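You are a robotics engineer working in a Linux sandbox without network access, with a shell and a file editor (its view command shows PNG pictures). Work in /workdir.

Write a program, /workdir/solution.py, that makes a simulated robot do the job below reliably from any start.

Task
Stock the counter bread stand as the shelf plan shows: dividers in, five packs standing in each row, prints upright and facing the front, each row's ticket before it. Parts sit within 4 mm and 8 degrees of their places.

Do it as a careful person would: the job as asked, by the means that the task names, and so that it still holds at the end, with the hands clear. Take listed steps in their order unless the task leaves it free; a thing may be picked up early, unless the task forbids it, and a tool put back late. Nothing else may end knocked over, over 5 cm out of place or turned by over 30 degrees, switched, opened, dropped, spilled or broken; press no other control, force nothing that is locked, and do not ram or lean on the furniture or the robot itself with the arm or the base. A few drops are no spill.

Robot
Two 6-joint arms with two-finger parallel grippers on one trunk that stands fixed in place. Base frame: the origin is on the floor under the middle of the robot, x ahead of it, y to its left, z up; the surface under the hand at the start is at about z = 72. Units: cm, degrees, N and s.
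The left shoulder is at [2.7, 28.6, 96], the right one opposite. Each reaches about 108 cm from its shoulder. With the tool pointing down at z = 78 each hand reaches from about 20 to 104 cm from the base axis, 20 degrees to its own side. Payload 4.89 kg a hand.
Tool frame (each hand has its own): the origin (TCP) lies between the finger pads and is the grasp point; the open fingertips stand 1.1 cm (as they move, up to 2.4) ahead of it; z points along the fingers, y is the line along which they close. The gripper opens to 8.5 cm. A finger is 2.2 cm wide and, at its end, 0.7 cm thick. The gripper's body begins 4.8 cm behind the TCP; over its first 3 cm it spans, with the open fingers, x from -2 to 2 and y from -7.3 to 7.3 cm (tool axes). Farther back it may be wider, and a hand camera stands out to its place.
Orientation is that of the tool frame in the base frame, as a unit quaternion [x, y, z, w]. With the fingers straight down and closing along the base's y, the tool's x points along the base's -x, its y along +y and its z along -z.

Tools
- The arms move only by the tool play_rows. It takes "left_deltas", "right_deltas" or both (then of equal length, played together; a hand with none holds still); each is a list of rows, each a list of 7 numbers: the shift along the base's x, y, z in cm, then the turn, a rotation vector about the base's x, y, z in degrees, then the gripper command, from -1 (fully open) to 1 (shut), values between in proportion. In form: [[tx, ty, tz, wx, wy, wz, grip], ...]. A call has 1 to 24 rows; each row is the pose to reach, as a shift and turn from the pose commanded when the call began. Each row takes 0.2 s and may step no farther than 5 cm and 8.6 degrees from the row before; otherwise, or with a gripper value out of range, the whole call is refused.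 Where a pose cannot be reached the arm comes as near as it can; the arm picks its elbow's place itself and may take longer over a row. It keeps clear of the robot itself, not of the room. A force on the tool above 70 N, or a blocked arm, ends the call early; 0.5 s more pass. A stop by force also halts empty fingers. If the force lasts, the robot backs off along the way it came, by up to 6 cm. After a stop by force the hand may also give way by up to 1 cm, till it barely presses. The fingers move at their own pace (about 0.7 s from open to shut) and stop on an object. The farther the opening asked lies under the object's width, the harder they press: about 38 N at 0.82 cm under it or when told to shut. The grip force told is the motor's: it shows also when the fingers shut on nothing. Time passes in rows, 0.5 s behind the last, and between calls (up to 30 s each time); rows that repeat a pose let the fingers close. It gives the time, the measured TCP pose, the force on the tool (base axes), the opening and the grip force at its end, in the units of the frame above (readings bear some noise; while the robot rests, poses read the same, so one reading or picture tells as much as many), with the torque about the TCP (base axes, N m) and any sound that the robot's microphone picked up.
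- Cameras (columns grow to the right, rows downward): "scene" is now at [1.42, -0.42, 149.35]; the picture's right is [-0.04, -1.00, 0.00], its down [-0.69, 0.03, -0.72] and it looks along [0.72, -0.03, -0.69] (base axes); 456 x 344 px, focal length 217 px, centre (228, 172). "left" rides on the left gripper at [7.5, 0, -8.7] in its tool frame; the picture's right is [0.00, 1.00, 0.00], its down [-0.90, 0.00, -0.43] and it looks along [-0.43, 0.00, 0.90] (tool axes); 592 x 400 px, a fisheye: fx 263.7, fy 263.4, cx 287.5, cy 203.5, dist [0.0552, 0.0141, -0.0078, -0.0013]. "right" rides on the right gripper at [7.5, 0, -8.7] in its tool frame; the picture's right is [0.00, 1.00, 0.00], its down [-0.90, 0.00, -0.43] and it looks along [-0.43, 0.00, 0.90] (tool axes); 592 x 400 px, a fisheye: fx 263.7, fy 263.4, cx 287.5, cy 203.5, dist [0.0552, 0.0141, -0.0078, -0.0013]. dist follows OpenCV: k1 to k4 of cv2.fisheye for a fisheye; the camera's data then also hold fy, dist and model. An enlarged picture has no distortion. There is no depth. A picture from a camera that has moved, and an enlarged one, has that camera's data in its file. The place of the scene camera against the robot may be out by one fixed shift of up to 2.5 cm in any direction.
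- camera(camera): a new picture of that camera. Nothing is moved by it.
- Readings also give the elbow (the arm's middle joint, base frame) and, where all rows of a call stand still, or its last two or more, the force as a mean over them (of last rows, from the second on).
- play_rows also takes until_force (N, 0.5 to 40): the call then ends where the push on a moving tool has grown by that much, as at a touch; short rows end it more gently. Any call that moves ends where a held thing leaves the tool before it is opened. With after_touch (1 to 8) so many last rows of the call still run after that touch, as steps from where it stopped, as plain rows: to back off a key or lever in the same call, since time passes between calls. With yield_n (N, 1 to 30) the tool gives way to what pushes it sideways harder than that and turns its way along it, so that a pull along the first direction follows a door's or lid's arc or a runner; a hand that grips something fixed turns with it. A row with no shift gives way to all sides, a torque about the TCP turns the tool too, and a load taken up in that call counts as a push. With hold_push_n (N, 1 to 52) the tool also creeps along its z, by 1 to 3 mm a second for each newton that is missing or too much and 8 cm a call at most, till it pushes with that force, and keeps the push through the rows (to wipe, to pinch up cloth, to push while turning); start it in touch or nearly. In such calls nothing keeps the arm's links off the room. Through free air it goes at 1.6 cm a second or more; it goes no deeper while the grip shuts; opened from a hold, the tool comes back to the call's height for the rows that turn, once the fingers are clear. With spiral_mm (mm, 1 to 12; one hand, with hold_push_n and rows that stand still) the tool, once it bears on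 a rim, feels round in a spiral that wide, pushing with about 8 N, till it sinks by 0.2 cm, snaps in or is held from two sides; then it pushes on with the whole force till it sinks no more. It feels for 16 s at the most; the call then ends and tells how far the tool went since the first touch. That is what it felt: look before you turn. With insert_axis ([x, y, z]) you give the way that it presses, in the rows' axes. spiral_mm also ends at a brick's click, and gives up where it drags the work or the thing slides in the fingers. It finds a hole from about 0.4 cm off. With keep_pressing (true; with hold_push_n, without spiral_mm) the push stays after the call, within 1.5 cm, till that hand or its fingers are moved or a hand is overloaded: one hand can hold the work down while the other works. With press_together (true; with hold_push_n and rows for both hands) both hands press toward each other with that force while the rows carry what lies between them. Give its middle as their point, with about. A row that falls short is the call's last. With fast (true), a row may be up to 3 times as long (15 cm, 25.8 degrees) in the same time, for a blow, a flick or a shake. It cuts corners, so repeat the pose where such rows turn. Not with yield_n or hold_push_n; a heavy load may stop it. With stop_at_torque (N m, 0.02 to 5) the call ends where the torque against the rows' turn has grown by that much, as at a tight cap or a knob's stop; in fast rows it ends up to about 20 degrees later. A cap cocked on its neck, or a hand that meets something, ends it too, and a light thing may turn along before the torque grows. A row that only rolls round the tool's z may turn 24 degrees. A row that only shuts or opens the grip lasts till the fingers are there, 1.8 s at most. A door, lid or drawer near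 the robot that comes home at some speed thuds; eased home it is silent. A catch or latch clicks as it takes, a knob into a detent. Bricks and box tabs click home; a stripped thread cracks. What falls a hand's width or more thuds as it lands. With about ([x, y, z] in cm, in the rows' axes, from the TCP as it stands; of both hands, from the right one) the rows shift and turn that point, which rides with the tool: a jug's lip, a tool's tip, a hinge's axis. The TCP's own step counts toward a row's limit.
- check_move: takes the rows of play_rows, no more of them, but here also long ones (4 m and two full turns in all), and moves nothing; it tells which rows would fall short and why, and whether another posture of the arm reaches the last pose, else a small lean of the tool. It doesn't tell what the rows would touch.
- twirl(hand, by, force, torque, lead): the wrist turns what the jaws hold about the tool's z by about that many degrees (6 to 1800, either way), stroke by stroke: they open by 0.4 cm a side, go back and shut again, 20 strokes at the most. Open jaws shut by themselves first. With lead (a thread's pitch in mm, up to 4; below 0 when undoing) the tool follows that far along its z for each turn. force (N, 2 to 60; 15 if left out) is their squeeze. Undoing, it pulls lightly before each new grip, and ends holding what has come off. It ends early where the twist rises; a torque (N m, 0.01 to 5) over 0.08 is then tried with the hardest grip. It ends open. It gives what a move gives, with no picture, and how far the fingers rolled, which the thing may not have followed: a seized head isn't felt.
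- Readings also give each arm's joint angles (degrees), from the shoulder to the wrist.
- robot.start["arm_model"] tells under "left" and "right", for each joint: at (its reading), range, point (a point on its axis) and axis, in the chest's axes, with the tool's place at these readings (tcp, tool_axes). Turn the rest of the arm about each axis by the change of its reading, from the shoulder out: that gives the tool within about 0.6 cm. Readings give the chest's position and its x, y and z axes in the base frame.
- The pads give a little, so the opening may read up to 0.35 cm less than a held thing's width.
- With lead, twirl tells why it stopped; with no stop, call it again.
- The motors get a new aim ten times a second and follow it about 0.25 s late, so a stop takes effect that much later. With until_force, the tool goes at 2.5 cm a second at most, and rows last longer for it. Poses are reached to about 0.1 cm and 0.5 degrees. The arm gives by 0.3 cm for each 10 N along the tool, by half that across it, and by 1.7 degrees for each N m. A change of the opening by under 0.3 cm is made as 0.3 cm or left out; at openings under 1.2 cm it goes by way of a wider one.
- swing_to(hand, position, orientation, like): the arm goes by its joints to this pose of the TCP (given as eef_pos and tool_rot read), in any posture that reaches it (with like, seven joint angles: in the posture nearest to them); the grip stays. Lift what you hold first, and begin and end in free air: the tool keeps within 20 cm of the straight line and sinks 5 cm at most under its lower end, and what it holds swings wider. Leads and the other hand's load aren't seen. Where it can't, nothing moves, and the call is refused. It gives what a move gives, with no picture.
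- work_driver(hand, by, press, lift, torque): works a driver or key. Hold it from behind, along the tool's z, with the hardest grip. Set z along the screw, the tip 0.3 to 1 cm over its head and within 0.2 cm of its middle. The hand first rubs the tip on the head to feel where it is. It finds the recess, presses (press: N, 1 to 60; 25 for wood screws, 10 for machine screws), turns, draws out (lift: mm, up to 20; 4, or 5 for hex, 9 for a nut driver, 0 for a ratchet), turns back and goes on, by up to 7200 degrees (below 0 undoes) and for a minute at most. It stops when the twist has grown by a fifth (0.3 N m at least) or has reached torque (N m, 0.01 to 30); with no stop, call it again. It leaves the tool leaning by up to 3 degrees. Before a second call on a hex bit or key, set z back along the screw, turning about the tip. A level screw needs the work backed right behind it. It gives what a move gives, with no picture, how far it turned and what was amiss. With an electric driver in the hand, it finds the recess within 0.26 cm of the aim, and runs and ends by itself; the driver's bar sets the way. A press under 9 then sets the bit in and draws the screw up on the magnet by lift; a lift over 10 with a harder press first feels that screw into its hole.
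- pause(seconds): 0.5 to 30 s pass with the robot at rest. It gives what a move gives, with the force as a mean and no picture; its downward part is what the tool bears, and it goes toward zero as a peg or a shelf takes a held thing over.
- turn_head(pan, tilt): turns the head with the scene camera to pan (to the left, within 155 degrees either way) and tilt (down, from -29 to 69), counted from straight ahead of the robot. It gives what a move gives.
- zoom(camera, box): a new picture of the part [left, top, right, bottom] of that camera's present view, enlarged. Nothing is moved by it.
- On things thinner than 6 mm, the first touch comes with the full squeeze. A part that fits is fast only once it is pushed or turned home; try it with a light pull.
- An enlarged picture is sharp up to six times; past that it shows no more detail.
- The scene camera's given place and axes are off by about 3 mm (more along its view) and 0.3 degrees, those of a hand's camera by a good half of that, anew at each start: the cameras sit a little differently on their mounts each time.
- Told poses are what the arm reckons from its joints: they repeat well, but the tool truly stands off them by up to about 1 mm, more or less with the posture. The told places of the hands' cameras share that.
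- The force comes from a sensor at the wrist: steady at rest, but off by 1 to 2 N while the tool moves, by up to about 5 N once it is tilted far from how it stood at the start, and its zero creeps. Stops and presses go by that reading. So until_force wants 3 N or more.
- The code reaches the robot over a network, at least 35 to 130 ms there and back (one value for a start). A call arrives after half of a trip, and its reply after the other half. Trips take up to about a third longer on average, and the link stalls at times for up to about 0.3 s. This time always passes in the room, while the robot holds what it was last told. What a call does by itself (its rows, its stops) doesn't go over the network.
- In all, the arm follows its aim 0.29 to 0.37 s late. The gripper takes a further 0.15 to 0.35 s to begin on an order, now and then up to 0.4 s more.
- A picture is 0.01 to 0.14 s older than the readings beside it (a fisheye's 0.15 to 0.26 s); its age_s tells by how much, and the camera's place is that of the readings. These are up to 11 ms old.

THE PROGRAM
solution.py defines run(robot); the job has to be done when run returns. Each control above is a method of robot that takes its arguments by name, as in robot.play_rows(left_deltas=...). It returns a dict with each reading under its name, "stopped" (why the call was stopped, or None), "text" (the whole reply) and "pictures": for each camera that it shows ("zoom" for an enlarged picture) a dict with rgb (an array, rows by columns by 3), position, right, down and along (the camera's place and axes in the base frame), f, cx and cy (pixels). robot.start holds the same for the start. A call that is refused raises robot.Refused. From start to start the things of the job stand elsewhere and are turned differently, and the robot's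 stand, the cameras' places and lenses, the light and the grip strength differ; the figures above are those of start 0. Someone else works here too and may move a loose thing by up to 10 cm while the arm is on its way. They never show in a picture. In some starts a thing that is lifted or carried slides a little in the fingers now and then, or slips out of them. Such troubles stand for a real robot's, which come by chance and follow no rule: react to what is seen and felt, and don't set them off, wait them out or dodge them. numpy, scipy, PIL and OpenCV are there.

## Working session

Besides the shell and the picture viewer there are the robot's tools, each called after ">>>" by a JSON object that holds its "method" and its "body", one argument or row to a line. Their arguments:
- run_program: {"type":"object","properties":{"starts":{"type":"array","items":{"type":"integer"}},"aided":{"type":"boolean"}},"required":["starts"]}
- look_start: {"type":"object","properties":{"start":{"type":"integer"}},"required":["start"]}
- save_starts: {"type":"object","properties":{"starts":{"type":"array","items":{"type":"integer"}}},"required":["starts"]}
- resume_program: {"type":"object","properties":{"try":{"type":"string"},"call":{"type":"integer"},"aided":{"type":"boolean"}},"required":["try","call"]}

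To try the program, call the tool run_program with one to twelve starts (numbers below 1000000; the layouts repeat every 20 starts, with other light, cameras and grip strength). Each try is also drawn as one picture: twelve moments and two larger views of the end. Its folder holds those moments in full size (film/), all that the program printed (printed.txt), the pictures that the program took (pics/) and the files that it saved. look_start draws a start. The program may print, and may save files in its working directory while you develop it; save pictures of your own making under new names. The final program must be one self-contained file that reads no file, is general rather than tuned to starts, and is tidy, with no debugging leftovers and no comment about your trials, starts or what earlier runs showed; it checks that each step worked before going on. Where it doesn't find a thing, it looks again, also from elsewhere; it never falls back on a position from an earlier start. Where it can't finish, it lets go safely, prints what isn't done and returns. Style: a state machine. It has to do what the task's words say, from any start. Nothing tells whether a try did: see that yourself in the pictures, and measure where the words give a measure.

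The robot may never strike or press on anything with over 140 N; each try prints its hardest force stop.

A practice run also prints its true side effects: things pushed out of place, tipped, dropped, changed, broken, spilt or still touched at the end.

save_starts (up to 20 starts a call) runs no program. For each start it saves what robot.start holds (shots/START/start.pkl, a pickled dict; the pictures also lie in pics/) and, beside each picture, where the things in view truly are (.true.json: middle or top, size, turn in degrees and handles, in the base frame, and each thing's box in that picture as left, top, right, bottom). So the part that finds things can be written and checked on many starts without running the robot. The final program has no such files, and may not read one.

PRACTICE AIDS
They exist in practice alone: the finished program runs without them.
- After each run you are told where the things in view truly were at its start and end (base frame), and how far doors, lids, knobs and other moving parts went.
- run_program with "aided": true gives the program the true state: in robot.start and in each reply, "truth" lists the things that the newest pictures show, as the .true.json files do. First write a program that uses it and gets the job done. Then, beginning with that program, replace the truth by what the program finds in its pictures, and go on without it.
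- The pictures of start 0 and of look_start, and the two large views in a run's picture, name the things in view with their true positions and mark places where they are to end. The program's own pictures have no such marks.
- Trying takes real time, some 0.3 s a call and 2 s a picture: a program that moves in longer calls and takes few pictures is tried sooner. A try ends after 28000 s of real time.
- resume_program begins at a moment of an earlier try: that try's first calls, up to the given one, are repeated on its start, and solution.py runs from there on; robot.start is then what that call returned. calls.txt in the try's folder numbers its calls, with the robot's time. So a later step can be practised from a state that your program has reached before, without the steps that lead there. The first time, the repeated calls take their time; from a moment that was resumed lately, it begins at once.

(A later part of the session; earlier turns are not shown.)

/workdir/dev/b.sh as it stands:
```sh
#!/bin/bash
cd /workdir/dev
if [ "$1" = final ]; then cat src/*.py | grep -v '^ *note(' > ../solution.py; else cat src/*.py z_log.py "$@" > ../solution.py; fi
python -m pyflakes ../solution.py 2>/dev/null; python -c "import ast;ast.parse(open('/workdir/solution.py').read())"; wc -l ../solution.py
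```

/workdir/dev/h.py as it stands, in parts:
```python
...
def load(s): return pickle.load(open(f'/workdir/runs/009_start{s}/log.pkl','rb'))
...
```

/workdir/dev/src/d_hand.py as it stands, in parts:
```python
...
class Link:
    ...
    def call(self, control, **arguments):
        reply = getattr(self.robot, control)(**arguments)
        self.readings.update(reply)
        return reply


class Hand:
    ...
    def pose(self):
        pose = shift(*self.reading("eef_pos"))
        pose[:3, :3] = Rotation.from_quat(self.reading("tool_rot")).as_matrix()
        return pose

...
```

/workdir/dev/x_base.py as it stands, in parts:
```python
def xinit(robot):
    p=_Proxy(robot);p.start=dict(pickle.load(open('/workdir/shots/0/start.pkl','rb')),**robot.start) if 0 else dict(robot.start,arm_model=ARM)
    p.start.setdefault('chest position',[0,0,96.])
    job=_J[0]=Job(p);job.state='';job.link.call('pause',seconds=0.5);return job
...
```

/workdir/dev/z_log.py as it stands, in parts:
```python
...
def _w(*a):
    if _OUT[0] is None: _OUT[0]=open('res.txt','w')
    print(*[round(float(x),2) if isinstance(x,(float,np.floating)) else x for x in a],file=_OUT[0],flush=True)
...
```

```bash
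cd /workdir/dev; cat > t100.py <<'E'
import pickle,glob,sys,numpy as np,collections
allmax=[];seqs=[]
for d in sorted(sum([glob.glob(f'/workdir/runs/{r}_start*') for r in sys.argv[1:]],[])):
    try: ev=pickle.load(open(d+'/log.pkl','rb'))
    except Exception as e: continue
    st=None;cur=[]
    for e in ev:
        if e[0]=='state':
            if st in('grasp',) and cur:
                s=min(('left','right'),key=lambda s:cur[-1][1][s+'_opening'])
                q=[(n,r[s+'_opening'],r[s+'_grasp_force'],'!' if r.get('stopped') else '') for n,r in cur]
                if 5.0<q[0][1]<5.6 and 3<q[-1][1]<4:
                    allmax.append(max(x[2] for x in q));seqs.append((d[-12:],q))
            st=e[1];cur=[]
        if e[0]=='call' and 'left_opening' in e[3]: cur.append((e[1],e[3]))
a=np.array(allmax);print(len(a),np.histogram(a,[0,3,4,5,6,7,8,9,10,12,15,20,25,30,50]))
for (d,q),m in zip(seqs,a):
    if m>9: print(d,q[0][0],' '.join('%.2f/%.1f%s'%x[1:] for x in q if x[1]<5))
E
python t100.py 039 040 041 042 054 055
```

```text
438 (array([  0,  22, 140, 131,  63,  23,   7,   9,   8,   5,   5,   6,   2,
        17]), array([ 0,  3,  4,  5,  6,  7,  8,  9, 10, 12, 15, 20, 25, 30, 50]))
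039_start103 417 3.31/1.4 3.91/0.1 3.29/11.6 3.89/0.0 3.41/2.7 3.89/0.0 3.41/2.7 3.89/0.1 3.36/4.8
/039_start74 316 3.26/21.9 3.92/0.1 3.40/3.9
/039_start74 383 3.51/10.4 3.92/0.0 3.55/8.1 3.89/0.1 3.55/8.1 3.89/0.0 3.59/6.5
/039_start75 357 3.36/15.2 3.84/0.1 3.44/5.6
/039_start75 380 3.60/15.5 3.92/0.0 3.60/14.3 3.88/0.0 3.60/11.1 3.92/0.1 3.68/8.0 3.88/0.0 3.68/8.3 3.88/0.0 3.68/8.0 3.88/0.0 3.68/9.5
/039_start75 413 3.56/10.4 3.88/0.0 3.60/6.8
/039_start79 351 3.29/15.7 3.88/0.1 3.36/4.0
/039_start80 321 3.49/9.1 3.92/0.1 3.53/4.4
/039_start80 344 3.60/11.4 3.92/0.0 3.64/5.1 3.89/0.1 3.64/6.2 3.89/0.0 3.64/7.0 3.89/0.1 3.64/6.6 3.89/0.0 3.64/6.3 3.89/0.1 3.64/6.2
/039_start81 113 3.51/5.9! 3.92/0.1 3.49/13.3 3.92/0.1 3.49/4.4
/039_start81 161 3.40/0.0 3.88/0.1 3.44/7.8 3.88/0.1 3.44/10.1 3.88/0.0 4.33/0.0! 3.92/0.1 3.49/3.5 3.92/0.2 3.44/19.8 3.92/0.0 3.49/4.6
/039_start81 193 3.49/9.6 3.92/0.0 4.33/0.0! 3.88/0.2 3.51/3.9
/039_start81 222 3.49/3.3 3.84/0.1 3.40/27.9 3.84/0.2 3.40/32.4 3.84/0.1 3.49/5.4! 3.92/0.0 3.49/3.9
/039_start81 333 3.40/0.2 3.92/0.1 3.44/12.7 3.92/0.1 3.44/11.8 3.92/0.2 3.44/4.7
/039_start81 448 3.51/10.0 3.84/0.1 3.56/6.5
/039_start82 110 3.48/10.2 3.92/0.1 3.51/2.8 3.92/0.1 3.51/5.1
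/039_start82 160 3.51/9.0 3.92/0.0 3.55/2.6! 3.92/0.2 3.48/25.5 3.92/0.1 4.11/2.1! 3.92/0.0 3.44/30.3 3.92/0.0 3.89/0.0 3.85/0.0 3.51/5.3
/039_start82 193 3.55/10.5 3.89/0.1 3.51/1.2 3.89/0.0 3.55/11.5 3.89/0.1 3.51/29.5 3.89/0.0 4.03/0.0 3.85/0.0 3.63/5.6 3.89/0.0 3.59/14.9
/039_start82 250 4.03/2.2! 3.85/0.1 3.37/35.2 3.85/0.0 3.51/0.0 3.92/0.0 3.44/9.3 3.85/0.1 3.48/5.9
/039_start82 299 3.85/0.2 3.92/0.1 4.25/0.8! 3.85/0.1 3.40/10.2 3.89/0.1 3.48/2.7 3.85/0.1 3.48/3.0 3.85/0.0 4.29/0.8 3.89/0.0 3.48/5.2
/039_start85 263 3.37/38.5 3.92/0.1 3.44/3.7
s/054_start1 279 3.40/3.2 3.89/0.0 3.63/0.2 3.83/0.0 3.23/0.0! 3.83/0.1 3.23/22.8 3.93/0.0 3.40/4.0
s/054_start1 1012 4.85/26.5 4.39/11.6 4.22/22.8 4.22/7.2 4.09/22.2 4.09/5.2 3.99/16.7 4.03/4.0 3.93/14.8 3.96/2.7 3.46/3.3 3.93/0.1 3.40/3.8
/054_start12 389 3.53/9.1 3.83/0.1 3.56/5.6
/054_start14 988 3.87/10.2 3.87/0.1 3.69/7.6 3.93/0.0 3.69/7.5 3.93/0.1 3.69/7.5 3.93/0.0 3.69/7.9 3.93/0.1 3.69/7.4 3.93/0.1 3.69/7.6
s/054_start3 108 3.40/32.3 3.88/0.0 3.47/5.6
s/054_start3 132 3.37/32.8 3.88/0.0 3.47/4.4
s/054_start3 152 3.40/34.4 3.84/0.2 3.47/4.1
s/054_start3 242 3.43/14.0 3.88/0.1 3.47/4.9
s/054_start3 332 3.43/9.2 3.91/0.1 3.47/1.5 3.84/0.0 3.43/5.4
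s/054_start3 423 3.47/0.0 3.84/0.0 3.43/9.5 3.84/0.1 3.43/5.3
s/054_start4 172 3.41/37.1 3.89/0.1 3.48/5.7
s/054_start4 214 3.43/12.3! 3.89/0.0 3.48/5.0
s/054_start4 448 3.53/9.2 3.91/0.2 3.53/8.3 3.89/0.0 3.41/33.4 3.89/0.0 3.60/6.2
s/054_start5 267 3.36/22.6 3.83/0.1 3.45/1.4! 3.92/0.0 3.45/1.8 3.92/0.0 3.39/4.0
s/054_start9 246 3.47/5.4! 3.94/0.1 3.43/12.9 3.82/0.0 3.47/5.3
s/054_start9 270 3.39/33.6 3.86/0.1 3.47/5.4
/055_start12 106 4.28/0.8 3.83/0.1 3.40/32.1 3.83/0.1 3.47/2.9 3.92/0.1 3.47/5.9
/055_start12 457 3.44/3.4 3.92/0.0 4.00/1.5! 3.92/0.1 3.53/1.7! 3.92/0.0 3.31/13.1 3.92/0.0 3.28/24.1 3.92/0.0 3.53/2.9! 3.92/0.0 3.73/1.5!
/055_start12 496 3.44/3.3 3.92/0.1 3.28/20.8 3.92/0.1 3.20/30.5 3.92/0.0 3.40/2.0! 3.89/0.1 3.40/4.0
s/055_start3 341 3.47/8.5 3.88/0.1 3.37/31.6 3.84/0.0 3.47/3.8
s/055_start3 656 3.26/17.3 3.91/0.1 4.28/0.7! 3.91/0.0 3.37/4.7
s/055_start4 219 3.48/3.6 3.84/0.0 3.41/36.7 3.84/0.0 4.20/1.2! 3.91/0.2 4.27/0.0 3.89/0.0 3.48/4.7
s/055_start4 441 3.41/33.0 3.89/0.0 3.48/4.7
s/055_start4 532 3.43/3.5 3.89/0.2 4.08/1.7! 3.89/0.1 3.19/33.9 3.89/0.1 3.55/2.1! 3.89/0.0 3.41/3.8
s/055_start4 670 3.53/9.9 3.91/0.1 3.55/5.9
s/055_start5 534 3.25/20.1 3.89/0.1 3.45/1.9 3.92/0.0 3.31/0.4 3.92/0.0 3.36/6.0
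s/055_start9 518 3.43/2.9 3.86/0.1 3.39/2.9! 3.86/0.0 3.24/23.6 3.86/0.1 3.35/5.7
s/055_start9 571 3.24/30.7! 3.86/0.1 3.35/6.0
```

```bash
cd /workdir/dev; cat x_base.py; echo ------; cat x1.py; echo -----; cat ../runs/055_start3/printed.txt; grep -n "call 10[0-9] \|call 11[0-9] " ../runs/054_start3/res.txt; sed -n 104,116p ../runs/054_start3/calls.txt; ls ../runs | tail -40
```

```text
def xinit(robot):
    p=_Proxy(robot);p.start=dict(pickle.load(open('/workdir/shots/0/start.pkl','rb')),**robot.start) if 0 else dict(robot.start,arm_model=ARM)
    p.start.setdefault('chest position',[0,0,96.])
    job=_J[0]=Job(p);job.state='';job.link.call('pause',seconds=0.5);return job
ARM={'left': {'at': [13.89, 16.06, 0.0, 81.83, 97.89, 89.97, 13.9], 'range': [[-170.0, 170.0], [-95.0, 112.0], [0.0, 0.0], [2.0, 164.0], [-66.0, 273.0], [-170.0, 170.0], [-175.0, 175.0]], 'point': [[6.0, 42.0, 0.0], [2.69, 28.6, 0.0], [2.69, 28.6, 0.0], [17.25, 38.5, 40.84], [54.94, 29.18, 35.46], [51.89, 16.85, 35.46], [61.6, 14.44, 25.46]], 'axis': [[0.0, 0.0, -1.0], [0.2401, 0.9708, 0.0], [0.0, 0.0, 0.0], [0.2401, 0.9708, 0.0], [-0.2401, -0.9708, 0.0], [0.9708, -0.2401, -0.0001], [0.0002, 0.0005, 1.0]], 'slides': [False, False, False, False, False, False, False], 'tcp': [61.59, 14.44, 11.25], 'tool_axes': [[-1.0, -0.0002, 0.0002], [-0.0002, 1.0, -0.0005], [-0.0002, -0.0005, -1.0]]}, 'right': {'at': [-7.39, 7.69, 0.0, 106.34, 114.01, 90.01, -7.38], 'range': [[-170.0, 170.0], [-95.0, 112.0], [0.0, 0.0], [2.0, 164.0], [-66.0, 273.0], [-170.0, 170.0], [-175.0, 175.0]], 'point': [[6.0, -42.0, 0.0], [7.77, -28.31, 0.0], [7.77, -28.31, 0.0], [11.73, -42.04, 42.12], [47.24, -46.64, 26.15], [48.87, -34.05, 26.15], [58.78, -35.33, 16.15]], 'axis': [[0.0, 0.0, 1.0], [0.1286, 0.9917, 0.0], [0.0, 0.0, 0.0], [0.1286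, 0.9917, 0.0], [-0.1286, -0.9917, 0.0], [-0.9917, 0.1286, 0.0004], [-0.0004, -0.0001, -1.0]], 'slides': [False, False, False, False, False, False, False], 'tcp': [58.78, -35.34, 1.95], 'tool_axes': [[-1.0, 0.0001, 0.0004], [0.0001, 1.0, -0.0001], [-0.0004, -0.0001, -1.0]]}}
------
def run(robot):
    job=xinit(robot);h=job.hands[0];S=_truth('stand')[0][0]
    def pk():
        P,t=min(_truth('milk roll pack'),key=lambda t:apart(t[0],h.pose)[0]);return (inverse(S)@P)[:3,3],round(heading(inverse(S)@P)),90-t['tilt']
    G=Pack.grips[0].pose
    c,_,L=pk();_w(pk());h.grip(0)
    def front(L): return np.hypot(1.75*np.cos(np.radians(L)),3.3*np.sin(np.radians(L)))
    at=lambda x,z:S@shift(*c)@shift(x,0,z)@G
    x0=-front(L)-1.2
    h.follow([(at(x0-1,5),1.5),(at(x0-1,-1.8),.7)])
    for d in np.arange(-0.3,0.75,0.1):
        h.go(at(x0+d,-1.8-0.6*max(d,0)),.2);_w(round(d,2),(inverse(S)@h.pose)[:3,3],pk(),h.force)
        if abs(h.force[0])>5: break
    h.go(at(x0-1,-1.8),.3);_w(pk())
-----
Trouble: no hand can bring the blue pack to its place.
Not done: green pack, blue pack.
105:release green pack 2 call 100 t 229.7
106:verify green pack 2 call 102 t 234.7
110:judge green pack 2 call 103 t 234.7
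111:approach green pack 2 call 103 t 234.7
113:aim green pack 2 call 106 t 246.9
116:grasp green pack 2 call 107 t 246.9
118:carry green pack 2 call 113 t 262.4
119:align green pack 2 call 115 t 267.4
123:enter green pack 2 call 116 t 267.4
124:insert green pack 2 call 117 t 269.9
126:release green pack 2 call 119 t 277.1
104 240.7 s play_rows
105 241.9 s play_rows
106 246.9 s play_rows
107 247.0 s zoom
108 248.9 s play_rows
109 254.4 s play_rows
110 257.0 s play_rows
111 259.4 s play_rows
112 261.0 s play_rows
113 262.4 s play_rows
114 264.2 s play_rows
115 267.4 s play_rows
116 267.5 s zoom
045_start87
046_start87
047_start100
047_start101
047_start102
047_start105
047_start127
047_start130
047_start133
047_start143
047_start96
047_start97
047_start98
047_start99
048_start127
049_start127
050_start127
051_start133
052_start133
053_start133
054_start0
054_start1
054_start10
054_start11
054_start12
054_start14
054_start3
054_start4
054_start5
054_start6
054_start8
054_start9
055_start10
055_start12
055_start2
055_start3
055_start4
055_start5
055_start8
055_start9
```

```bash
cd /workdir/dev
cat > x14.py <<'E'
def run(robot):
    job=xinit(robot);h=min(job.hands,key=lambda h:h.pose[2,3]);P=h.pose
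    T=lambda:job.link.readings['time_s']
    def rd(t0,st=None): return '%.2f/%.1f%s(%.1f)'%(h.opening,h.squeeze,'!' if st else '',T()-t0)
    def rows(ops,dz=0,**k):
        t0=T();r=job.link.call('play_rows',**{h.side+'_deltas':[[0,0,dz*((i+1)%2),0,0,0,float(1-2*o/8.5)] for i,o in enumerate(ops)]},**k);return rd(t0,r['stopped'])
    def wait():
        t0=T();job.link.call('pause',seconds=0.5);return rd(t0)
    first=True
    for name,start,ops,dz in (('A 5.3',5.3,[3.31],0),('B 3.88',3.88,[3.31],0),('C 3.88 6rows',3.88,[3.31]*6,0),('D ramp',3.88,list(np.linspace(3.8,3.31,10)),0),('E ramp moving',3.88,list(np.linspace(3.8,3.31,10)),0.02)):
        _w(name)
        for i in range(12):
            a=rows([start]);b=rows(ops,dz)
            if first: _w(job.link.readings['text']);first=False
            _w('  ',a,b,wait(),wait())
E
./b.sh x_base.py x14.py
```

```text
2108 ../solution.py
```

>>> {"method": "resume_program", "body": {
  "try": "054_start3",
  "call": 109,
  "aided": true
}}

```text
start 3: the program crashed; ended at 306 s after 39 calls; force stops 0; side effects: row soft roll is still touched; picture: runs/056_start3/film.png
truly, at the start (base frame, cm): counter bread stand middle [82.2, 1.1, 76.0], turned 170.0 degrees; row divider middle [79.6, -39.9, 75.3], turned -81.0 degrees; row divider middle [80.1, -43.4, 75.3], turned -81.0 degrees; fresh soft roll pack middle [67.1, -25.4, 75.7], turned -87.0 degrees; fresh soft roll pack middle [72.3, -25.1, 75.7], turned -87.0 degrees; fresh soft roll pack middle [77.4, -24.8, 75.7], turned -87.0 degrees; fresh soft roll pack middle [82.6, -24.4, 75.7], turned -87.0 degrees; fresh soft roll pack middle [87.7, -24.1, 75.7], turned -87.0 degrees; soft roll ticket middle [98.0, -35.5, 75.0], turned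 -123.0 degrees; fresh milk roll pack middle [73.0, 43.0, 75.7], turned -91.0 degrees; fresh milk roll pack middle [78.2, 42.9, 75.7], turned -92.0 degrees; fresh milk roll pack middle [83.4, 42.8, 75.7], turned -91.0 degrees; fresh milk roll pack middle [88.6, 42.7, 75.7], turned -91.0 degrees; fresh milk roll pack middle [93.7, 42.6, 75.7], turned -92.0 degrees; milk roll ticket middle [106.3, -22.7, 75.0], turned -123.0 degrees; fresh bean roll pack middle [72.7, 30.5, 75.7], turned -91.0 degrees
truly, at the end (base frame, cm): counter bread stand middle [82.2, 1.1, 76.0], turned 170.0 degrees; row divider middle [88.1, -1.9, 76.9], turned -10.0 degrees; row divider middle [75.6, 0.3, 76.9], turned 170.0 degrees; fresh soft roll pack middle [71.0, 9.9, 77.7], turned 170.0 degrees; fresh soft roll pack middle [72.1, -25.1, 75.7], turned -87.0 degrees; fresh soft roll pack middle [77.3, -24.8, 75.7], turned -87.0 degrees; fresh soft roll pack middle [82.5, -24.5, 75.7], turned -87.0 degrees; fresh soft roll pack middle [87.6, -24.1, 75.7], turned -88.0 degrees; soft roll ticket middle [98.0, -35.5, 75.0], turned -123.0 degrees; fresh milk roll pack middle [73.0, 43.0, 75.7], turned -91.0 degrees; fresh milk roll pack middle [78.2, 42.9, 75.7], turned -92.0 degrees; fresh milk roll pack middle [83.4, 42.8, 75.7], turned -91.0 degrees; fresh milk roll pack middle [88.6, 42.7, 75.7], turned -91.0 degrees; fresh milk roll pack middle [93.7, 42.6, 75.7], turned -92.0 degrees; milk roll ticket middle [106.3, -22.7, 75.0], turned -123.0 degrees; fresh bean roll pack middle [72.7, 30.5, 75.7], turned -91.0 degrees
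Traceback (most recent call last):
  File "solution.py", line 2106, in run
    a=rows([start]);b=rows(ops,dz)
                      ~~~~^^^^^^^^
  File "solution.py", line 2099, in rows
    t0=T();r=job.link.call('play_rows',**{h.side+'_deltas':[[0,0,dz*((i+1)%2),0,0,0,float(1-2*o/8.5)] for i,o in enumerate(ops)]},**k);return rd(t0,r['stopped'])
             ~~~~~~~~~~~~~^^^^^^^^^^^^^^^^^^^^^^^^^^^^^^^^^^^^^^^^^^^^^^^^^^^^^^^^^^^^^^^^^^^^^^^^^^^^^^^^^^^^^^^^^^^^^^^^^^^^^^^^^^^^
  File "solution.py", line 673, in call
    reply = getattr(self.robot, control)(**arguments)
  File "solution.py", line 2054, in f
    if r.get('stopped'): _w('   STOP call',s.n,r['stopped'][:60],*[(r[h+'_eef_pos'],r[h+'_wrist_force']) for h in('left','right') if h+'_deltas' in k],_near() if 'left the tool' in r['stopped'] else '')
                                                                                                                                                       ~~~~~^^
  File "solution.py", line 2043, in _near
    J=_J[0];T=sorted(_truth(_N[J.part.name]),key=lambda t:apart(t[0],J.hand.pose)[0]);S=_truth('stand')
                               ^^^^^^
  File "solution.py", line 1486, in part
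    return self.task.part
           ^^^^^^^^^
  File "solution.py", line 1482, in task
    return self.todo[0]
           ~~~~~~~~~^^^
IndexError: list index out of range
```

```bash
cd /workdir/dev; cat ../runs/056_start3/res.txt | cut -c1-300; sed -i '1i _near=lambda:""' x14.py; ./b.sh x_base.py x14.py
```

```text
A 5.3
time_s: 257.9
left_eef_pos: [69.8, 10.05, 80.89]
left_tool_rot: [0.074, 0.961, -0.019, 0.265]
left_wrist_force: [-0.8, -0.6, 2.7]
left_mean force: [-1.05, -0.74, 2.42]
left_ft_torque: [0.1, 0.06, 0.05]
left_opening: 3.43
left_grasp_force: 1.4
left_joint angles: [17.3, 39.6, 0.0, 105.4, 175.5, 94.5, 7.3]
left_elbow: [31.71, 33.29, 128.71]
right_eef_pos: [38.0, -52.11, 103.95]
right_tool_rot: [-0.001, 1.0, -0.002, -0.002]
right_wrist_force: [-1.6, -0.5, -0.2]
right_mean force: [-1.55, -0.55, -0.48]
right_ft_torque: [0.09, -0.23, 0.0]
right_opening: 4.01
right_grasp_force: 0.1
right_joint angles: [-40.9, -24.8, 0.0, 124.3, 99.4, 90.3, -40.9]
right_elbow: [-6.99, -29.8, 134.6]
left joints allow a turn about the tool's z of: [180.0, -160.0]
chest position: [0.0, 0.0, 95.99]
chest axes: [[1.0, 0.0, 0.0], [0.0, 1.0, 0.0], [0.0, 0.0, 1.0]]
head pan, tilt: [-0.2, 44.3]
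   5.37/0.1(0.9) 3.43/1.4(1.4) 3.43/1.7(1.2) 3.43/1.2(1.1)
   5.27/0.1(1.4) 3.40/2.6(1.4) 3.40/2.5(1.1) 3.40/2.7(1.1)
   5.37/0.0(1.6) 3.40/3.3(1.4) 3.40/3.3(1.1) 3.40/3.1(1.1)
   5.37/0.0(1.8) 3.40/1.7(1.4) 3.40/1.3(1.1) 3.40/1.6(1.2)
   5.27/0.0(1.3) 3.40/2.7(1.4) 3.40/2.5(1.2) 3.40/3.4(1.1)
   5.27/0.1(1.6) 3.40/3.1(1.5) 3.40/2.9(1.2) 3.40/3.1(1.1)
   5.37/0.0(1.4) 3.43/1.6(1.5) 3.43/0.9(1.2) 3.43/1.8(1.1)
   5.27/0.0(1.4) 3.40/2.5(1.3) 3.40/2.8(1.2) 3.40/2.3(1.1)
   5.27/0.0(1.4) 3.40/2.5(1.6) 3.40/3.4(1.1) 3.40/3.0(1.2)
2109 ../solution.py
```

>>> {"method": "resume_program", "body": {
  "try": "054_start3",
  "call": 109,
  "aided": true
}}

```text
start 3: the program ran to its end; ended at 609 s after 241 calls; force stops 0; side effects: row soft roll is still touched; picture: runs/057_start3/film.png
truly, at the start (base frame, cm): counter bread stand middle [82.2, 1.1, 76.0], turned 170.0 degrees; row divider middle [79.6, -39.9, 75.3], turned -81.0 degrees; row divider middle [80.1, -43.4, 75.3], turned -81.0 degrees; fresh soft roll pack middle [67.1, -25.4, 75.7], turned -87.0 degrees; fresh soft roll pack middle [72.3, -25.1, 75.7], turned -87.0 degrees; fresh soft roll pack middle [77.4, -24.8, 75.7], turned -87.0 degrees; fresh soft roll pack middle [82.6, -24.4, 75.7], turned -87.0 degrees; fresh soft roll pack middle [87.7, -24.1, 75.7], turned -87.0 degrees; soft roll ticket middle [98.0, -35.5, 75.0], turned -123.0 degrees; fresh milk roll pack middle [73.0, 43.0, 75.7], turned -91.0 degrees; fresh milk roll pack middle [78.2, 42.9, 75.7], turned -92.0 degrees; fresh milk roll pack middle [83.4, 42.8, 75.7], turned -91.0 degrees; fresh milk roll pack middle [88.6, 42.7, 75.7], turned -91.0 degrees; fresh milk roll pack middle [93.7, 42.6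, 75.7], turned -92.0 degrees; milk roll ticket middle [106.3, -22.7, 75.0], turned -123.0 degrees; fresh bean roll pack middle [72.7, 30.5, 75.7], turned -91.0 degrees
truly, at the end (base frame, cm): counter bread stand middle [82.2, 1.1, 76.0], turned 170.0 degrees; row divider middle [88.1, -1.9, 76.9], turned -10.0 degrees; row divider middle [75.6, 0.3, 76.9], turned 170.0 degrees; fresh soft roll pack middle [71.2, 9.8, 77.7], turned 167.0 degrees; fresh soft roll pack middle [72.1, -25.1, 75.7], turned -87.0 degrees; fresh soft roll pack middle [77.3, -24.8, 75.7], turned -87.0 degrees; fresh soft roll pack middle [82.5, -24.5, 75.7], turned -87.0 degrees; fresh soft roll pack middle [87.6, -24.1, 75.7], turned -88.0 degrees; soft roll ticket middle [98.0, -35.5, 75.0], turned -123.0 degrees; fresh milk roll pack middle [73.0, 43.0, 75.7], turned -91.0 degrees; fresh milk roll pack middle [78.2, 42.9, 75.7], turned -92.0 degrees; fresh milk roll pack middle [83.4, 42.8, 75.7], turned -91.0 degrees; fresh milk roll pack middle [88.6, 42.7, 75.7], turned -91.0 degrees; fresh milk roll pack middle [93.7, 42.6, 75.7], turned -92.0 degrees; milk roll ticket middle [106.3, -22.7, 75.0], turned -123.0 degrees; fresh bean roll pack middle [72.7, 30.5, 75.7], turned -91.0 degrees
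```

```bash
cd /workdir/dev; sed -n '/^head pan/,$p' ../runs/057_start3/res.txt | grep -v STOP | cut -c1-200 | tail -70
```

```text
head pan, tilt: [-0.2, 44.3]
   5.37/0.1(0.9) 3.43/1.4(1.4) 3.43/1.7(1.2) 3.43/1.2(1.1)
   5.27/0.1(1.4) 3.40/2.6(1.4) 3.40/2.5(1.1) 3.40/2.7(1.1)
   5.37/0.0(1.6) 3.40/3.3(1.4) 3.40/3.3(1.1) 3.40/3.1(1.1)
   5.37/0.0(1.8) 3.40/1.7(1.4) 3.40/1.3(1.1) 3.40/1.6(1.2)
   5.27/0.0(1.3) 3.40/2.7(1.4) 3.40/2.5(1.2) 3.40/3.4(1.1)
   5.27/0.1(1.6) 3.40/3.1(1.5) 3.40/2.9(1.2) 3.40/3.1(1.1)
   5.37/0.0(1.4) 3.43/1.6(1.5) 3.43/0.9(1.2) 3.43/1.8(1.1)
   5.27/0.0(1.4) 3.40/2.5(1.3) 3.40/2.8(1.2) 3.40/2.3(1.1)
   5.27/0.0(1.4) 3.40/2.5(1.6) 3.40/3.4(1.1) 3.40/3.0(1.2)
   5.37/0.1(1.6) 4.11/0.8!(2.2) 3.40/2.8(1.1) 3.40/2.9(1.1)
   5.37/0.0(1.6) 3.40/3.4(1.4) 3.40/3.8(1.1) 3.40/3.1(1.1)
   5.37/0.1(1.4) 4.22/0.1!(2.0) 3.40/2.2(1.2) 3.40/2.5(1.1)
B 3.88
   3.88/0.1(1.4) 3.40/4.0(1.3) 3.40/3.1(1.2) 3.40/3.4(1.1)
   3.88/0.0(1.2) 3.43/1.6(1.4) 3.43/1.3(1.1) 3.43/1.7(1.2)
   3.91/0.0(1.3) 3.40/2.6(1.4) 3.40/2.3(1.1) 3.40/2.3(1.2)
   3.88/0.0(1.3) 3.40/3.3(1.4) 3.40/3.1(1.1) 3.40/2.8(1.2)
   3.88/0.1(1.3) 3.43/1.2(1.2) 3.43/1.5(1.1) 3.43/1.3(1.2)
   3.91/0.0(1.4) 3.40/3.3(1.1) 3.40/2.5(1.2) 3.40/2.8(1.1)
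   3.88/0.1(1.4) 3.40/3.0(1.4) 3.40/3.3(1.1) 3.40/3.4(1.1)
   3.88/0.1(1.4) 3.40/3.8(1.2) 3.40/3.5(1.1) 3.40/2.8(1.2)
   3.84/0.0(1.3) 4.15/1.6!(2.0) 3.43/2.0(1.1) 3.43/1.1(1.2)
   3.88/0.0(1.4) 3.40/2.8(1.3) 3.40/2.4(1.2) 3.40/2.5(1.1)
   3.88/0.0(1.4) 3.40/3.0(1.1) 3.40/3.4(1.2) 3.40/3.1(1.1)
   3.88/0.0(1.4) 3.40/3.2(1.1) 3.40/3.5(1.2) 3.40/3.2(1.1)
C 3.88 6rows
   3.88/0.1(1.4) 3.71/1.7!(2.0) 3.40/2.3(1.1) 3.40/2.3(1.2)
   3.88/0.0(1.4) 3.40/2.7(2.1) 3.40/3.1(1.1) 3.40/3.2(1.2)
   3.88/0.0(1.1) 3.40/3.3(2.4) 3.40/3.3(1.2) 3.40/3.7(1.1)
   3.88/0.1(1.4) 3.40/4.0(2.4) 3.40/3.5(1.1) 3.40/3.7(1.1)
   3.88/0.0(1.4) 3.40/3.7(2.4) 3.40/3.7(1.1) 3.40/3.3(1.1)
   3.88/0.0(1.4) 3.40/3.1(2.1) 3.40/3.6(1.2) 3.40/3.6(1.1)
   3.88/0.0(1.2) 3.40/4.0(2.4) 3.40/4.0(1.1) 3.40/3.6(1.2)
   3.88/0.0(1.1) 3.40/3.6(2.4) 3.40/4.1(1.1) 3.40/3.5(1.2)
   3.88/0.0(1.1) 3.40/3.7(2.4) 3.40/3.7(1.2) 3.40/3.7(1.1)
   3.88/0.0(1.2) 3.40/3.9(2.2) 3.40/3.8(1.1) 3.40/3.7(1.1)
   3.88/0.1(1.4) 3.40/3.8(2.2) 3.40/3.6(1.1) 3.40/2.8(1.2)
   3.88/0.0(1.4) 3.40/3.1(2.3) 3.40/3.7(1.2) 3.40/3.6(1.1)
D ramp
   3.88/0.0(1.2) 3.40/3.2(3.4) 3.40/3.9(1.1) 3.40/3.6(1.2)
   3.88/0.0(1.4) 3.40/3.3(3.4) 3.40/3.9(1.1) 3.40/3.7(1.2)
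   3.88/0.0(1.1) 3.40/3.1(3.6) 3.40/4.0(1.1) 3.40/3.5(1.1)
   3.88/0.0(1.2) 3.40/3.8(2.8) 3.40/4.1(1.1) 3.40/4.0(1.2)
   3.88/0.0(1.3) 3.40/3.9(2.8) 3.40/3.3(1.1) 3.40/3.2(1.2)
   3.88/0.0(1.4) 3.40/3.5(2.7) 3.40/3.8(1.1) 3.40/3.7(1.2)
   3.88/0.1(1.3) 3.40/3.6(3.4) 3.40/3.1(1.2) 3.40/3.9(1.1)
   3.88/0.1(1.4) 3.40/3.6(2.8) 3.40/3.5(1.1) 3.40/3.2(1.1)
   3.88/0.0(1.4) 3.40/3.6(2.8) 3.40/3.6(1.1) 3.40/3.6(1.1)
   3.88/0.1(1.2) 3.43/3.7(3.4) 3.43/3.1(1.2) 3.43/3.7(1.1)
   3.88/0.0(1.2) 3.40/3.8(3.4) 3.40/3.6(1.1) 3.40/3.6(1.1)
   3.88/0.1(1.4) 3.40/3.1(3.4) 3.40/3.6(1.1) 3.40/4.2(1.2)
E ramp moving
   3.88/0.1(1.3) 3.40/3.4(2.8) 3.40/3.3(1.1) 3.40/3.3(1.2)
   3.88/0.1(1.3) 3.40/3.5(2.8) 3.40/3.3(1.1) 3.40/3.7(1.2)
   3.88/0.1(1.4) 3.40/3.2(3.4) 3.40/3.8(1.1) 3.40/3.3(1.1)
   3.88/0.1(1.4) 3.40/3.4(3.4) 3.40/3.6(1.2) 3.40/3.5(1.1)
   3.88/0.1(1.4) 3.40/3.1(2.7) 3.40/3.3(1.1) 3.40/3.8(1.3)
   3.88/0.0(1.1) 3.40/3.2(2.8) 3.40/3.1(1.2) 3.40/4.1(1.1)
   3.88/0.1(1.4) 3.40/3.6(3.4) 3.40/3.5(1.1) 3.40/3.4(1.2)
   3.88/0.0(1.1) 3.40/3.2(2.8) 3.40/3.8(1.2) 3.40/3.6(1.1)
   3.88/0.0(1.4) 3.40/3.3(2.7) 3.40/3.4(1.1) 3.40/3.3(1.2)
   3.88/0.2(1.4) 3.40/3.7(3.4) 3.40/3.3(1.1) 3.40/3.9(1.2)
   3.88/0.0(1.4) 3.40/3.5(3.4) 3.40/3.8(1.1) 3.40/3.6(1.2)
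   3.88/0.1(1.1) 3.40/3.8(3.4) 3.40/3.6(1.2) 3.40/3.2(1.1)
```

```bash
cd /workdir/dev; cat > x14.py <<'E'
_near=lambda:""
def run(robot):
    job=xinit(robot);h=min(job.hands,key=lambda h:h.pose[2,3]);P=h.pose
    T=lambda:job.link.readings['time_s']
    def rd(t0,st=None): return '%.2f/%.1f%s'%(h.opening,h.squeeze,'!' if st else '')
    def rows(ops,dz=0,**k):
        t0=T();r=job.link.call('play_rows',**{h.side+'_deltas':[[0,0,dz*((i+1)%2),0,0,0,float(1-2*o/8.5)] for i,o in enumerate(ops)]},**k);return rd(t0,r['stopped'])
    def wait():
        t0=T();job.link.call('pause',seconds=0.5);return rd(t0)
    A=3.27
    V=(('A 5.3',5.3,[A],0),('B 3.88',3.88,[A],0),('G 3.66',3.66,[A],0),('D ramp',3.88,list(np.linspace(3.8,A,10)),0),('E ramp from 5.3',5.3,list(np.linspace(5.1,A,16)),0),('H from 5.3 moving',5.3,[A]*8,0.02))
    out=collections.defaultdict(list)
    for i in range(40):
        for name,start,ops,dz in V:
            rows([start]);b=rows(ops,dz)
            if '!' in b or h.opening>3.6 or h.squeeze>8: b+='>'+wait()
            out[name].append(b)
    for k,v in out.items(): _w(k,sum('>' in x for x in v),' '.join(v))
E
./b.sh x_base.py x14.py
```

```text
2111 ../solution.py
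```

>>> {"method": "resume_program", "body": {
  "try": "054_start3",
  "call": 109,
  "aided": true
}}

```text
start 3: the program ran to its end; ended at 1250 s after 520 calls; force stops 0; side effects: row soft roll is still touched; picture: runs/058_start3/film.png
truly, at the start (base frame, cm): counter bread stand middle [82.2, 1.1, 76.0], turned 170.0 degrees; row divider middle [79.6, -39.9, 75.3], turned -81.0 degrees; row divider middle [80.1, -43.4, 75.3], turned -81.0 degrees; fresh soft roll pack middle [67.1, -25.4, 75.7], turned -87.0 degrees; fresh soft roll pack middle [72.3, -25.1, 75.7], turned -87.0 degrees; fresh soft roll pack middle [77.4, -24.8, 75.7], turned -87.0 degrees; fresh soft roll pack middle [82.6, -24.4, 75.7], turned -87.0 degrees; fresh soft roll pack middle [87.7, -24.1, 75.7], turned -87.0 degrees; soft roll ticket middle [98.0, -35.5, 75.0], turned -123.0 degrees; fresh milk roll pack middle [73.0, 43.0, 75.7], turned -91.0 degrees; fresh milk roll pack middle [78.2, 42.9, 75.7], turned -92.0 degrees; fresh milk roll pack middle [83.4, 42.8, 75.7], turned -91.0 degrees; fresh milk roll pack middle [88.6, 42.7, 75.7], turned -91.0 degrees; fresh milk roll pack middle [93.7, 42.6, 75.7], turned -92.0 degrees; milk roll ticket middle [106.3, -22.7, 75.0], turned -123.0 degrees; fresh bean roll pack middle [72.7, 30.5, 75.7], turned -91.0 degrees
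truly, at the end (base frame, cm): counter bread stand middle [82.2, 1.1, 76.0], turned 170.0 degrees; row divider middle [88.1, -1.9, 76.9], turned -10.0 degrees; row divider middle [75.7, 0.3, 76.9], turned 170.0 degrees; fresh soft roll pack middle [71.3, 9.6, 77.7], turned 161.0 degrees; fresh soft roll pack middle [72.1, -25.1, 75.7], turned -87.0 degrees; fresh soft roll pack middle [77.3, -24.8, 75.7], turned -87.0 degrees; fresh soft roll pack middle [82.5, -24.5, 75.7], turned -87.0 degrees; fresh soft roll pack middle [87.6, -24.1, 75.7], turned -88.0 degrees; soft roll ticket middle [98.0, -35.5, 75.0], turned -123.0 degrees; fresh milk roll pack middle [73.0, 43.0, 75.7], turned -91.0 degrees; fresh milk roll pack middle [78.2, 42.9, 75.7], turned -92.0 degrees; fresh milk roll pack middle [83.4, 42.8, 75.7], turned -91.0 degrees; fresh milk roll pack middle [88.6, 42.7, 75.7], turned -91.0 degrees; fresh milk roll pack middle [93.7, 42.6, 75.7], turned -92.0 degrees; milk roll ticket middle [106.3, -22.7, 75.0], turned -123.0 degrees; fresh bean roll pack middle [72.7, 30.5, 75.7], turned -91.0 degrees
```

```bash
cd /workdir/dev; grep -v STOP ../runs/058_start3/res.txt
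```

```text
A 5.3 3 3.40/3.5 3.40/3.6 3.40/3.3 3.40/4.4 4.08/1.2!>3.33/0.0 3.40/3.5 3.40/3.8 3.40/3.7 3.40/3.0 3.40/4.5 3.40/2.9 3.40/4.0 3.40/3.7 3.40/3.7 3.40/3.8 3.40/3.3 3.40/3.8 3.40/3.2 3.40/3.2 3.40/4.1 3.40/3.5 3.40/3.8 3.40/3.4 3.40/4.1 3.37/27.8>3.40/8.1 3.40/3.5 3.40/3.8 3.40/3.9 3.43/4.1 3.40/3.6 3.40/3.4 3.40/3.3 3.33/32.8>3.37/8.9 3.40/3.4 3.40/4.0 3.40/3.2 3.40/3.4 3.40/3.5 3.40/3.8 3.40/3.6
B 3.88 4 3.40/3.7 3.40/4.0 3.40/3.4 3.40/3.2 3.40/5.0!>3.40/5.0 3.40/4.2 3.40/3.8 3.40/3.0 3.40/4.1 3.40/3.6 3.40/3.8 3.40/3.3 3.40/3.9 3.40/3.8 3.40/4.3 3.40/3.4 3.40/3.6 3.40/3.4 3.40/3.7 3.40/3.4 3.40/3.7 3.40/3.4 3.40/3.7 3.40/3.6 3.40/3.7 3.33/32.7>3.40/3.8 3.40/3.5 4.25/0.1>3.37/1.6 3.40/3.9 3.40/3.9 3.40/3.5 3.40/3.6 3.40/4.1 3.40/4.0 3.40/3.4 3.40/3.5 3.40/4.1 4.25/0.8>3.37/12.7 3.40/3.3 3.40/3.8
G 3.66 4 3.40/3.7 3.40/3.5 3.40/3.3 3.40/3.7 3.40/4.2 3.40/3.4 3.40/3.6 3.40/3.6 3.40/3.3 3.40/3.8 3.40/3.1 3.40/2.9 3.40/4.0 3.40/4.0 3.40/3.5 3.40/3.4 3.40/3.6 3.40/3.2 3.40/3.8 3.40/3.3 3.40/3.7 3.40/3.7 3.77/0.1>3.40/4.8 3.40/3.0 3.43/3.8 3.40/4.7 3.40/4.3 3.43/4.0!>3.40/4.1 3.40/4.2 3.40/3.6 3.40/15.9>3.40/4.8 3.40/3.8 3.40/3.8 3.40/3.9 3.40/3.6 3.40/3.4 3.40/3.2 3.33/33.2>3.40/4.6 3.40/3.3 3.40/3.2
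D ramp 3 3.40/3.6 3.40/3.6 3.40/3.3 3.40/2.9 3.40/3.9 3.40/3.5 3.40/3.3 3.40/3.8 3.40/3.7 3.40/3.7 3.40/3.8 3.40/3.8 3.40/3.9 3.40/3.9 3.40/3.9 3.40/3.7 3.40/3.9 3.40/3.2 3.40/3.3 3.40/3.6 3.40/3.8 3.40/3.5 3.43/4.3 3.40/3.7 3.71/1.2!>3.57/0.0 3.40/4.4 3.40/3.7 3.57/1.9!>3.33/32.9 3.40/3.5 3.40/3.7 3.40/3.7 3.33/33.7>3.40/11.9 3.40/4.0 3.40/3.6 3.40/3.4 3.40/3.8 3.40/3.5 3.40/3.6 3.40/3.6 3.40/3.7
E ramp from 5.3 16 3.40/3.8 3.33/31.7>3.40/4.0 3.43/0.1 4.22/0.1!>4.15/1.0 3.40/4.6 4.25/0.2>3.33/32.3 3.40/3.5 3.40/3.6 3.43/0.0 3.40/4.2 3.40/6.0 3.40/2.7!>4.25/0.2 3.40/2.1!>3.33/34.2 3.33/34.0!>3.40/2.4 3.40/3.6 3.40/4.6 3.33/0.1 3.40/4.3 3.40/4.2 3.33/0.1!>3.40/3.2 3.40/2.2!>3.40/5.7 3.40/3.7!>4.22/0.1 3.43/4.0 3.40/3.6!>3.40/4.2 3.40/4.3 3.57/0.0 3.40/6.2 3.40/3.9 3.40/3.1!>3.40/3.9 3.40/3.5 3.33/31.8>3.40/4.5 4.28/0.3>3.40/4.1 3.40/4.1 4.01/1.5!>3.40/4.0 3.40/3.6 3.40/3.6 3.40/6.5 3.40/4.4 3.60/1.8!>3.71/0.1 4.05/0.1>3.33/32.5
H from 5.3 moving 9 3.40/3.5 3.40/3.4 3.40/3.8 4.22/0.1!>3.64/0.1 3.40/4.0 3.43/3.3!>3.40/3.7 3.40/3.1 3.40/3.6 3.40/4.0 3.40/3.7 3.40/4.0 3.40/4.4 3.40/3.5 4.08/1.8!>3.40/4.1 3.40/3.8 3.40/3.9 3.88/2.1!>3.40/3.0 3.40/3.7 3.40/3.8 3.40/3.5 3.40/4.1 3.88/1.6!>3.40/3.9 3.33/33.5!>3.40/4.2 3.40/3.8 3.40/4.1 3.40/2.9 3.40/4.4 3.40/5.4!>3.40/5.1 3.40/3.0 3.40/3.3 3.40/3.8 4.25/0.1!>3.40/15.8 3.40/3.4 3.40/3.4 3.40/3.5 3.40/3.3 3.40/4.8 3.40/3.6 3.40/4.2 3.47/2.4!>4.28/0.2
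```

```bash
cd /workdir/dev
python - <<'E'
s=open('x14.py').read()
a=s.index("    V=(");b=s.index("    out=")
s=s[:a]+"    V=[('B %.2f'%A,3.88,[A],0) for A in (3.34,3.24,3.21,3.18,3.14)]\n"+s[b:]
s=s.replace('range(40)','range(60)').replace('h.squeeze>8','h.squeeze>11')
open('x14.py','w').write(s)
E
./b.sh x_base.py x14.py
```

```text
2111 ../solution.py
```

>>> {"method": "resume_program", "body": {
  "try": "054_start3",
  "call": 109,
  "aided": true
}}

```text
start 3: the program ran to its end; ended at 1112 s after 618 calls; force stops 0; side effects: row soft roll is still touched; picture: runs/059_start3/film.png
truly, at the start (base frame, cm): counter bread stand middle [82.2, 1.1, 76.0], turned 170.0 degrees; row divider middle [79.6, -39.9, 75.3], turned -81.0 degrees; row divider middle [80.1, -43.4, 75.3], turned -81.0 degrees; fresh soft roll pack middle [67.1, -25.4, 75.7], turned -87.0 degrees; fresh soft roll pack middle [72.3, -25.1, 75.7], turned -87.0 degrees; fresh soft roll pack middle [77.4, -24.8, 75.7], turned -87.0 degrees; fresh soft roll pack middle [82.6, -24.4, 75.7], turned -87.0 degrees; fresh soft roll pack middle [87.7, -24.1, 75.7], turned -87.0 degrees; soft roll ticket middle [98.0, -35.5, 75.0], turned -123.0 degrees; fresh milk roll pack middle [73.0, 43.0, 75.7], turned -91.0 degrees; fresh milk roll pack middle [78.2, 42.9, 75.7], turned -92.0 degrees; fresh milk roll pack middle [83.4, 42.8, 75.7], turned -91.0 degrees; fresh milk roll pack middle [88.6, 42.7, 75.7], turned -91.0 degrees; fresh milk roll pack middle [93.7, 42.6, 75.7], turned -92.0 degrees; milk roll ticket middle [106.3, -22.7, 75.0], turned -123.0 degrees; fresh bean roll pack middle [72.7, 30.5, 75.7], turned -91.0 degrees
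truly, at the end (base frame, cm): counter bread stand middle [82.2, 1.1, 76.0], turned 170.0 degrees; row divider middle [88.1, -1.9, 76.9], turned -10.0 degrees; row divider middle [75.7, 0.3, 76.9], turned 170.0 degrees; fresh soft roll pack middle [71.3, 9.8, 77.7], turned 167.0 degrees; fresh soft roll pack middle [72.1, -25.1, 75.7], turned -87.0 degrees; fresh soft roll pack middle [77.3, -24.8, 75.7], turned -87.0 degrees; fresh soft roll pack middle [82.5, -24.5, 75.7], turned -87.0 degrees; fresh soft roll pack middle [87.6, -24.1, 75.7], turned -88.0 degrees; soft roll ticket middle [98.0, -35.5, 75.0], turned -123.0 degrees; fresh milk roll pack middle [73.0, 43.0, 75.7], turned -91.0 degrees; fresh milk roll pack middle [78.2, 42.9, 75.7], turned -92.0 degrees; fresh milk roll pack middle [83.4, 42.8, 75.7], turned -91.0 degrees; fresh milk roll pack middle [88.6, 42.7, 75.7], turned -91.0 degrees; fresh milk roll pack middle [93.7, 42.6, 75.7], turned -92.0 degrees; milk roll ticket middle [106.3, -22.7, 75.0], turned -123.0 degrees; fresh bean roll pack middle [72.7, 30.5, 75.7], turned -91.0 degrees
```

```bash
cd /workdir/dev; grep -v STOP ../runs/059_start3/res.txt
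```

```text
B 3.34 0 3.43/1.4 3.43/1.3 3.40/3.1 3.43/2.7 3.43/2.9 3.43/2.8 3.40/2.9 3.40/2.5 3.43/3.1 3.40/2.9 3.43/3.7 3.43/3.1 3.43/3.0 3.43/2.6 3.43/3.5 3.43/3.1 3.43/3.7 3.43/3.1 3.43/3.0 3.43/3.1 3.43/3.8 3.43/3.3 3.43/1.0 3.43/3.1 3.43/3.4 3.43/3.0 3.43/2.8 3.43/3.0 3.43/2.7 3.43/3.0 3.43/3.4 3.43/3.2 3.43/2.8 3.43/3.8 3.43/2.9 3.43/3.1 3.43/3.2 3.43/3.0 3.43/3.3 3.40/2.9 3.40/2.9 3.43/2.6 3.40/3.1 3.40/2.9 3.40/2.7 3.40/3.1 3.43/0.4 3.43/0.5 3.43/0.0 3.43/1.3 3.43/1.3 3.43/0.7 3.43/1.2 3.43/2.7 3.43/0.9 3.43/0.5 3.40/3.2 3.43/0.9 3.43/0.7 3.43/0.9
B 3.24 12 4.15/1.2!>3.40/4.6 3.40/4.8 3.40/5.0 4.25/0.2>3.40/5.1 3.40/0.0 3.40/4.2 4.28/0.2>3.40/4.7 4.22/0.7>3.40/5.2 3.37/13.3>3.40/4.8 3.40/4.5 3.40/6.0 3.40/6.1 3.40/5.8 3.40/7.3 3.40/8.6 3.43/5.8 3.40/6.4 3.40/5.5 3.40/5.5 3.40/7.5 3.40/8.0 3.40/14.3>3.81/0.0 3.40/5.0 3.40/7.8 3.40/7.7 3.40/3.8 3.40/7.8 3.40/7.8 3.40/13.3>3.33/30.7 3.43/5.8 3.40/6.2 3.40/5.1 3.40/5.9 3.40/7.4 3.40/5.7 3.40/6.3 3.40/7.6 3.40/8.1 3.40/7.4 3.40/7.3 3.40/10.2 3.40/2.5!>3.40/6.1 3.40/5.2 3.94/0.1>3.40/5.2 3.33/33.9>3.37/10.2 3.40/2.8!>3.40/6.2 3.40/4.7 3.40/5.1 3.40/4.6 3.40/4.6 3.40/5.0 3.40/4.9 3.40/4.7 3.40/3.7 3.40/5.5 3.40/5.1 3.40/11.4>4.15/0.6 3.40/4.5 3.40/4.9 3.40/5.3
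B 3.21 0 3.40/5.3 3.40/6.7 3.40/4.7 3.40/8.9 3.40/6.0 3.40/7.8 3.40/7.6 3.40/8.1 3.40/8.1 3.40/8.0 3.40/8.3 3.40/8.2 3.40/7.8 3.40/6.0 3.40/8.7 3.40/7.7 3.40/8.2 3.40/7.8 3.40/7.9 3.40/7.7 3.40/7.9 3.40/5.9 3.40/7.5 3.40/7.8 3.40/8.2 3.40/7.8 3.40/8.3 3.40/8.1 3.37/8.3 3.40/7.7 3.40/8.2 3.40/7.9 3.40/8.2 3.40/8.9 3.40/8.5 3.40/7.6 3.40/7.1 3.40/7.4 3.40/7.2 3.40/7.9 3.40/5.7 3.40/7.9 3.40/8.2 3.40/8.5 3.40/6.3 3.37/9.0 3.40/8.4 3.40/8.3 3.40/7.6 3.37/8.6 3.37/7.5 3.40/7.5 3.40/8.3 3.40/5.9 3.40/7.7 3.40/8.0 3.37/8.9 3.40/8.4 3.40/8.1 3.40/7.2
B 3.18 0 3.37/7.9 3.37/8.2 3.40/7.7 3.40/7.6 3.40/6.6 3.40/7.6 3.37/8.6 3.40/7.7 3.40/7.9 3.40/7.7 3.40/10.1 3.40/10.5 3.40/8.6 3.40/7.2 3.40/10.5 3.40/7.1 3.40/7.1 3.40/7.6 3.40/8.4 3.40/8.2 3.40/8.4 3.40/7.1 3.40/8.0 3.40/7.8 3.40/8.0 3.40/8.0 3.40/8.5 3.40/8.0 3.40/7.9 3.40/7.2 3.40/8.6 3.40/8.5 3.40/7.7 3.40/8.6 3.40/8.4 3.40/8.3 3.40/8.3 3.40/7.9 3.40/8.2 3.40/7.1 3.40/6.7 3.40/7.8 3.40/8.2 3.40/8.3 3.40/6.7 3.40/8.4 3.40/7.9 3.40/8.0 3.40/7.9 3.37/8.1 3.37/7.8 3.40/8.1 3.37/7.0 3.40/7.0 3.40/7.7 3.40/7.9 3.40/8.6 3.40/8.2 3.40/8.1 3.40/8.5
B 3.14 5 3.37/10.7 3.40/7.5 3.40/7.5 3.37/9.7 3.37/10.0 3.37/10.0 3.37/9.4 3.37/10.0 3.37/9.6 3.40/11.0 3.40/9.4 3.40/9.7 3.40/10.1 3.37/10.7 3.40/9.9 3.40/11.9>3.40/11.2 3.40/11.6>3.40/11.0 3.40/11.3>3.40/10.2 3.40/10.2 3.40/9.5 3.40/10.1 3.37/11.3>3.37/12.1 3.40/9.9 3.40/9.6 3.40/9.6 3.40/10.1 3.37/9.8 3.37/10.1 3.40/11.0 3.40/11.8>3.40/11.5 3.40/9.5 3.40/9.8 3.40/10.8 3.40/10.0 3.40/9.3 3.40/9.6 3.37/9.6 3.37/9.5 3.37/9.8 3.37/9.6 3.37/9.5 3.37/9.9 3.37/9.7 3.37/9.3 3.37/9.9 3.37/9.9 3.37/9.3 3.37/9.0 3.37/9.2 3.37/10.2 3.37/9.7 3.37/9.4 3.37/10.3 3.37/9.8 3.37/9.2 3.37/9.6 3.37/9.9 3.37/9.6 3.37/9.6 3.37/9.9
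```

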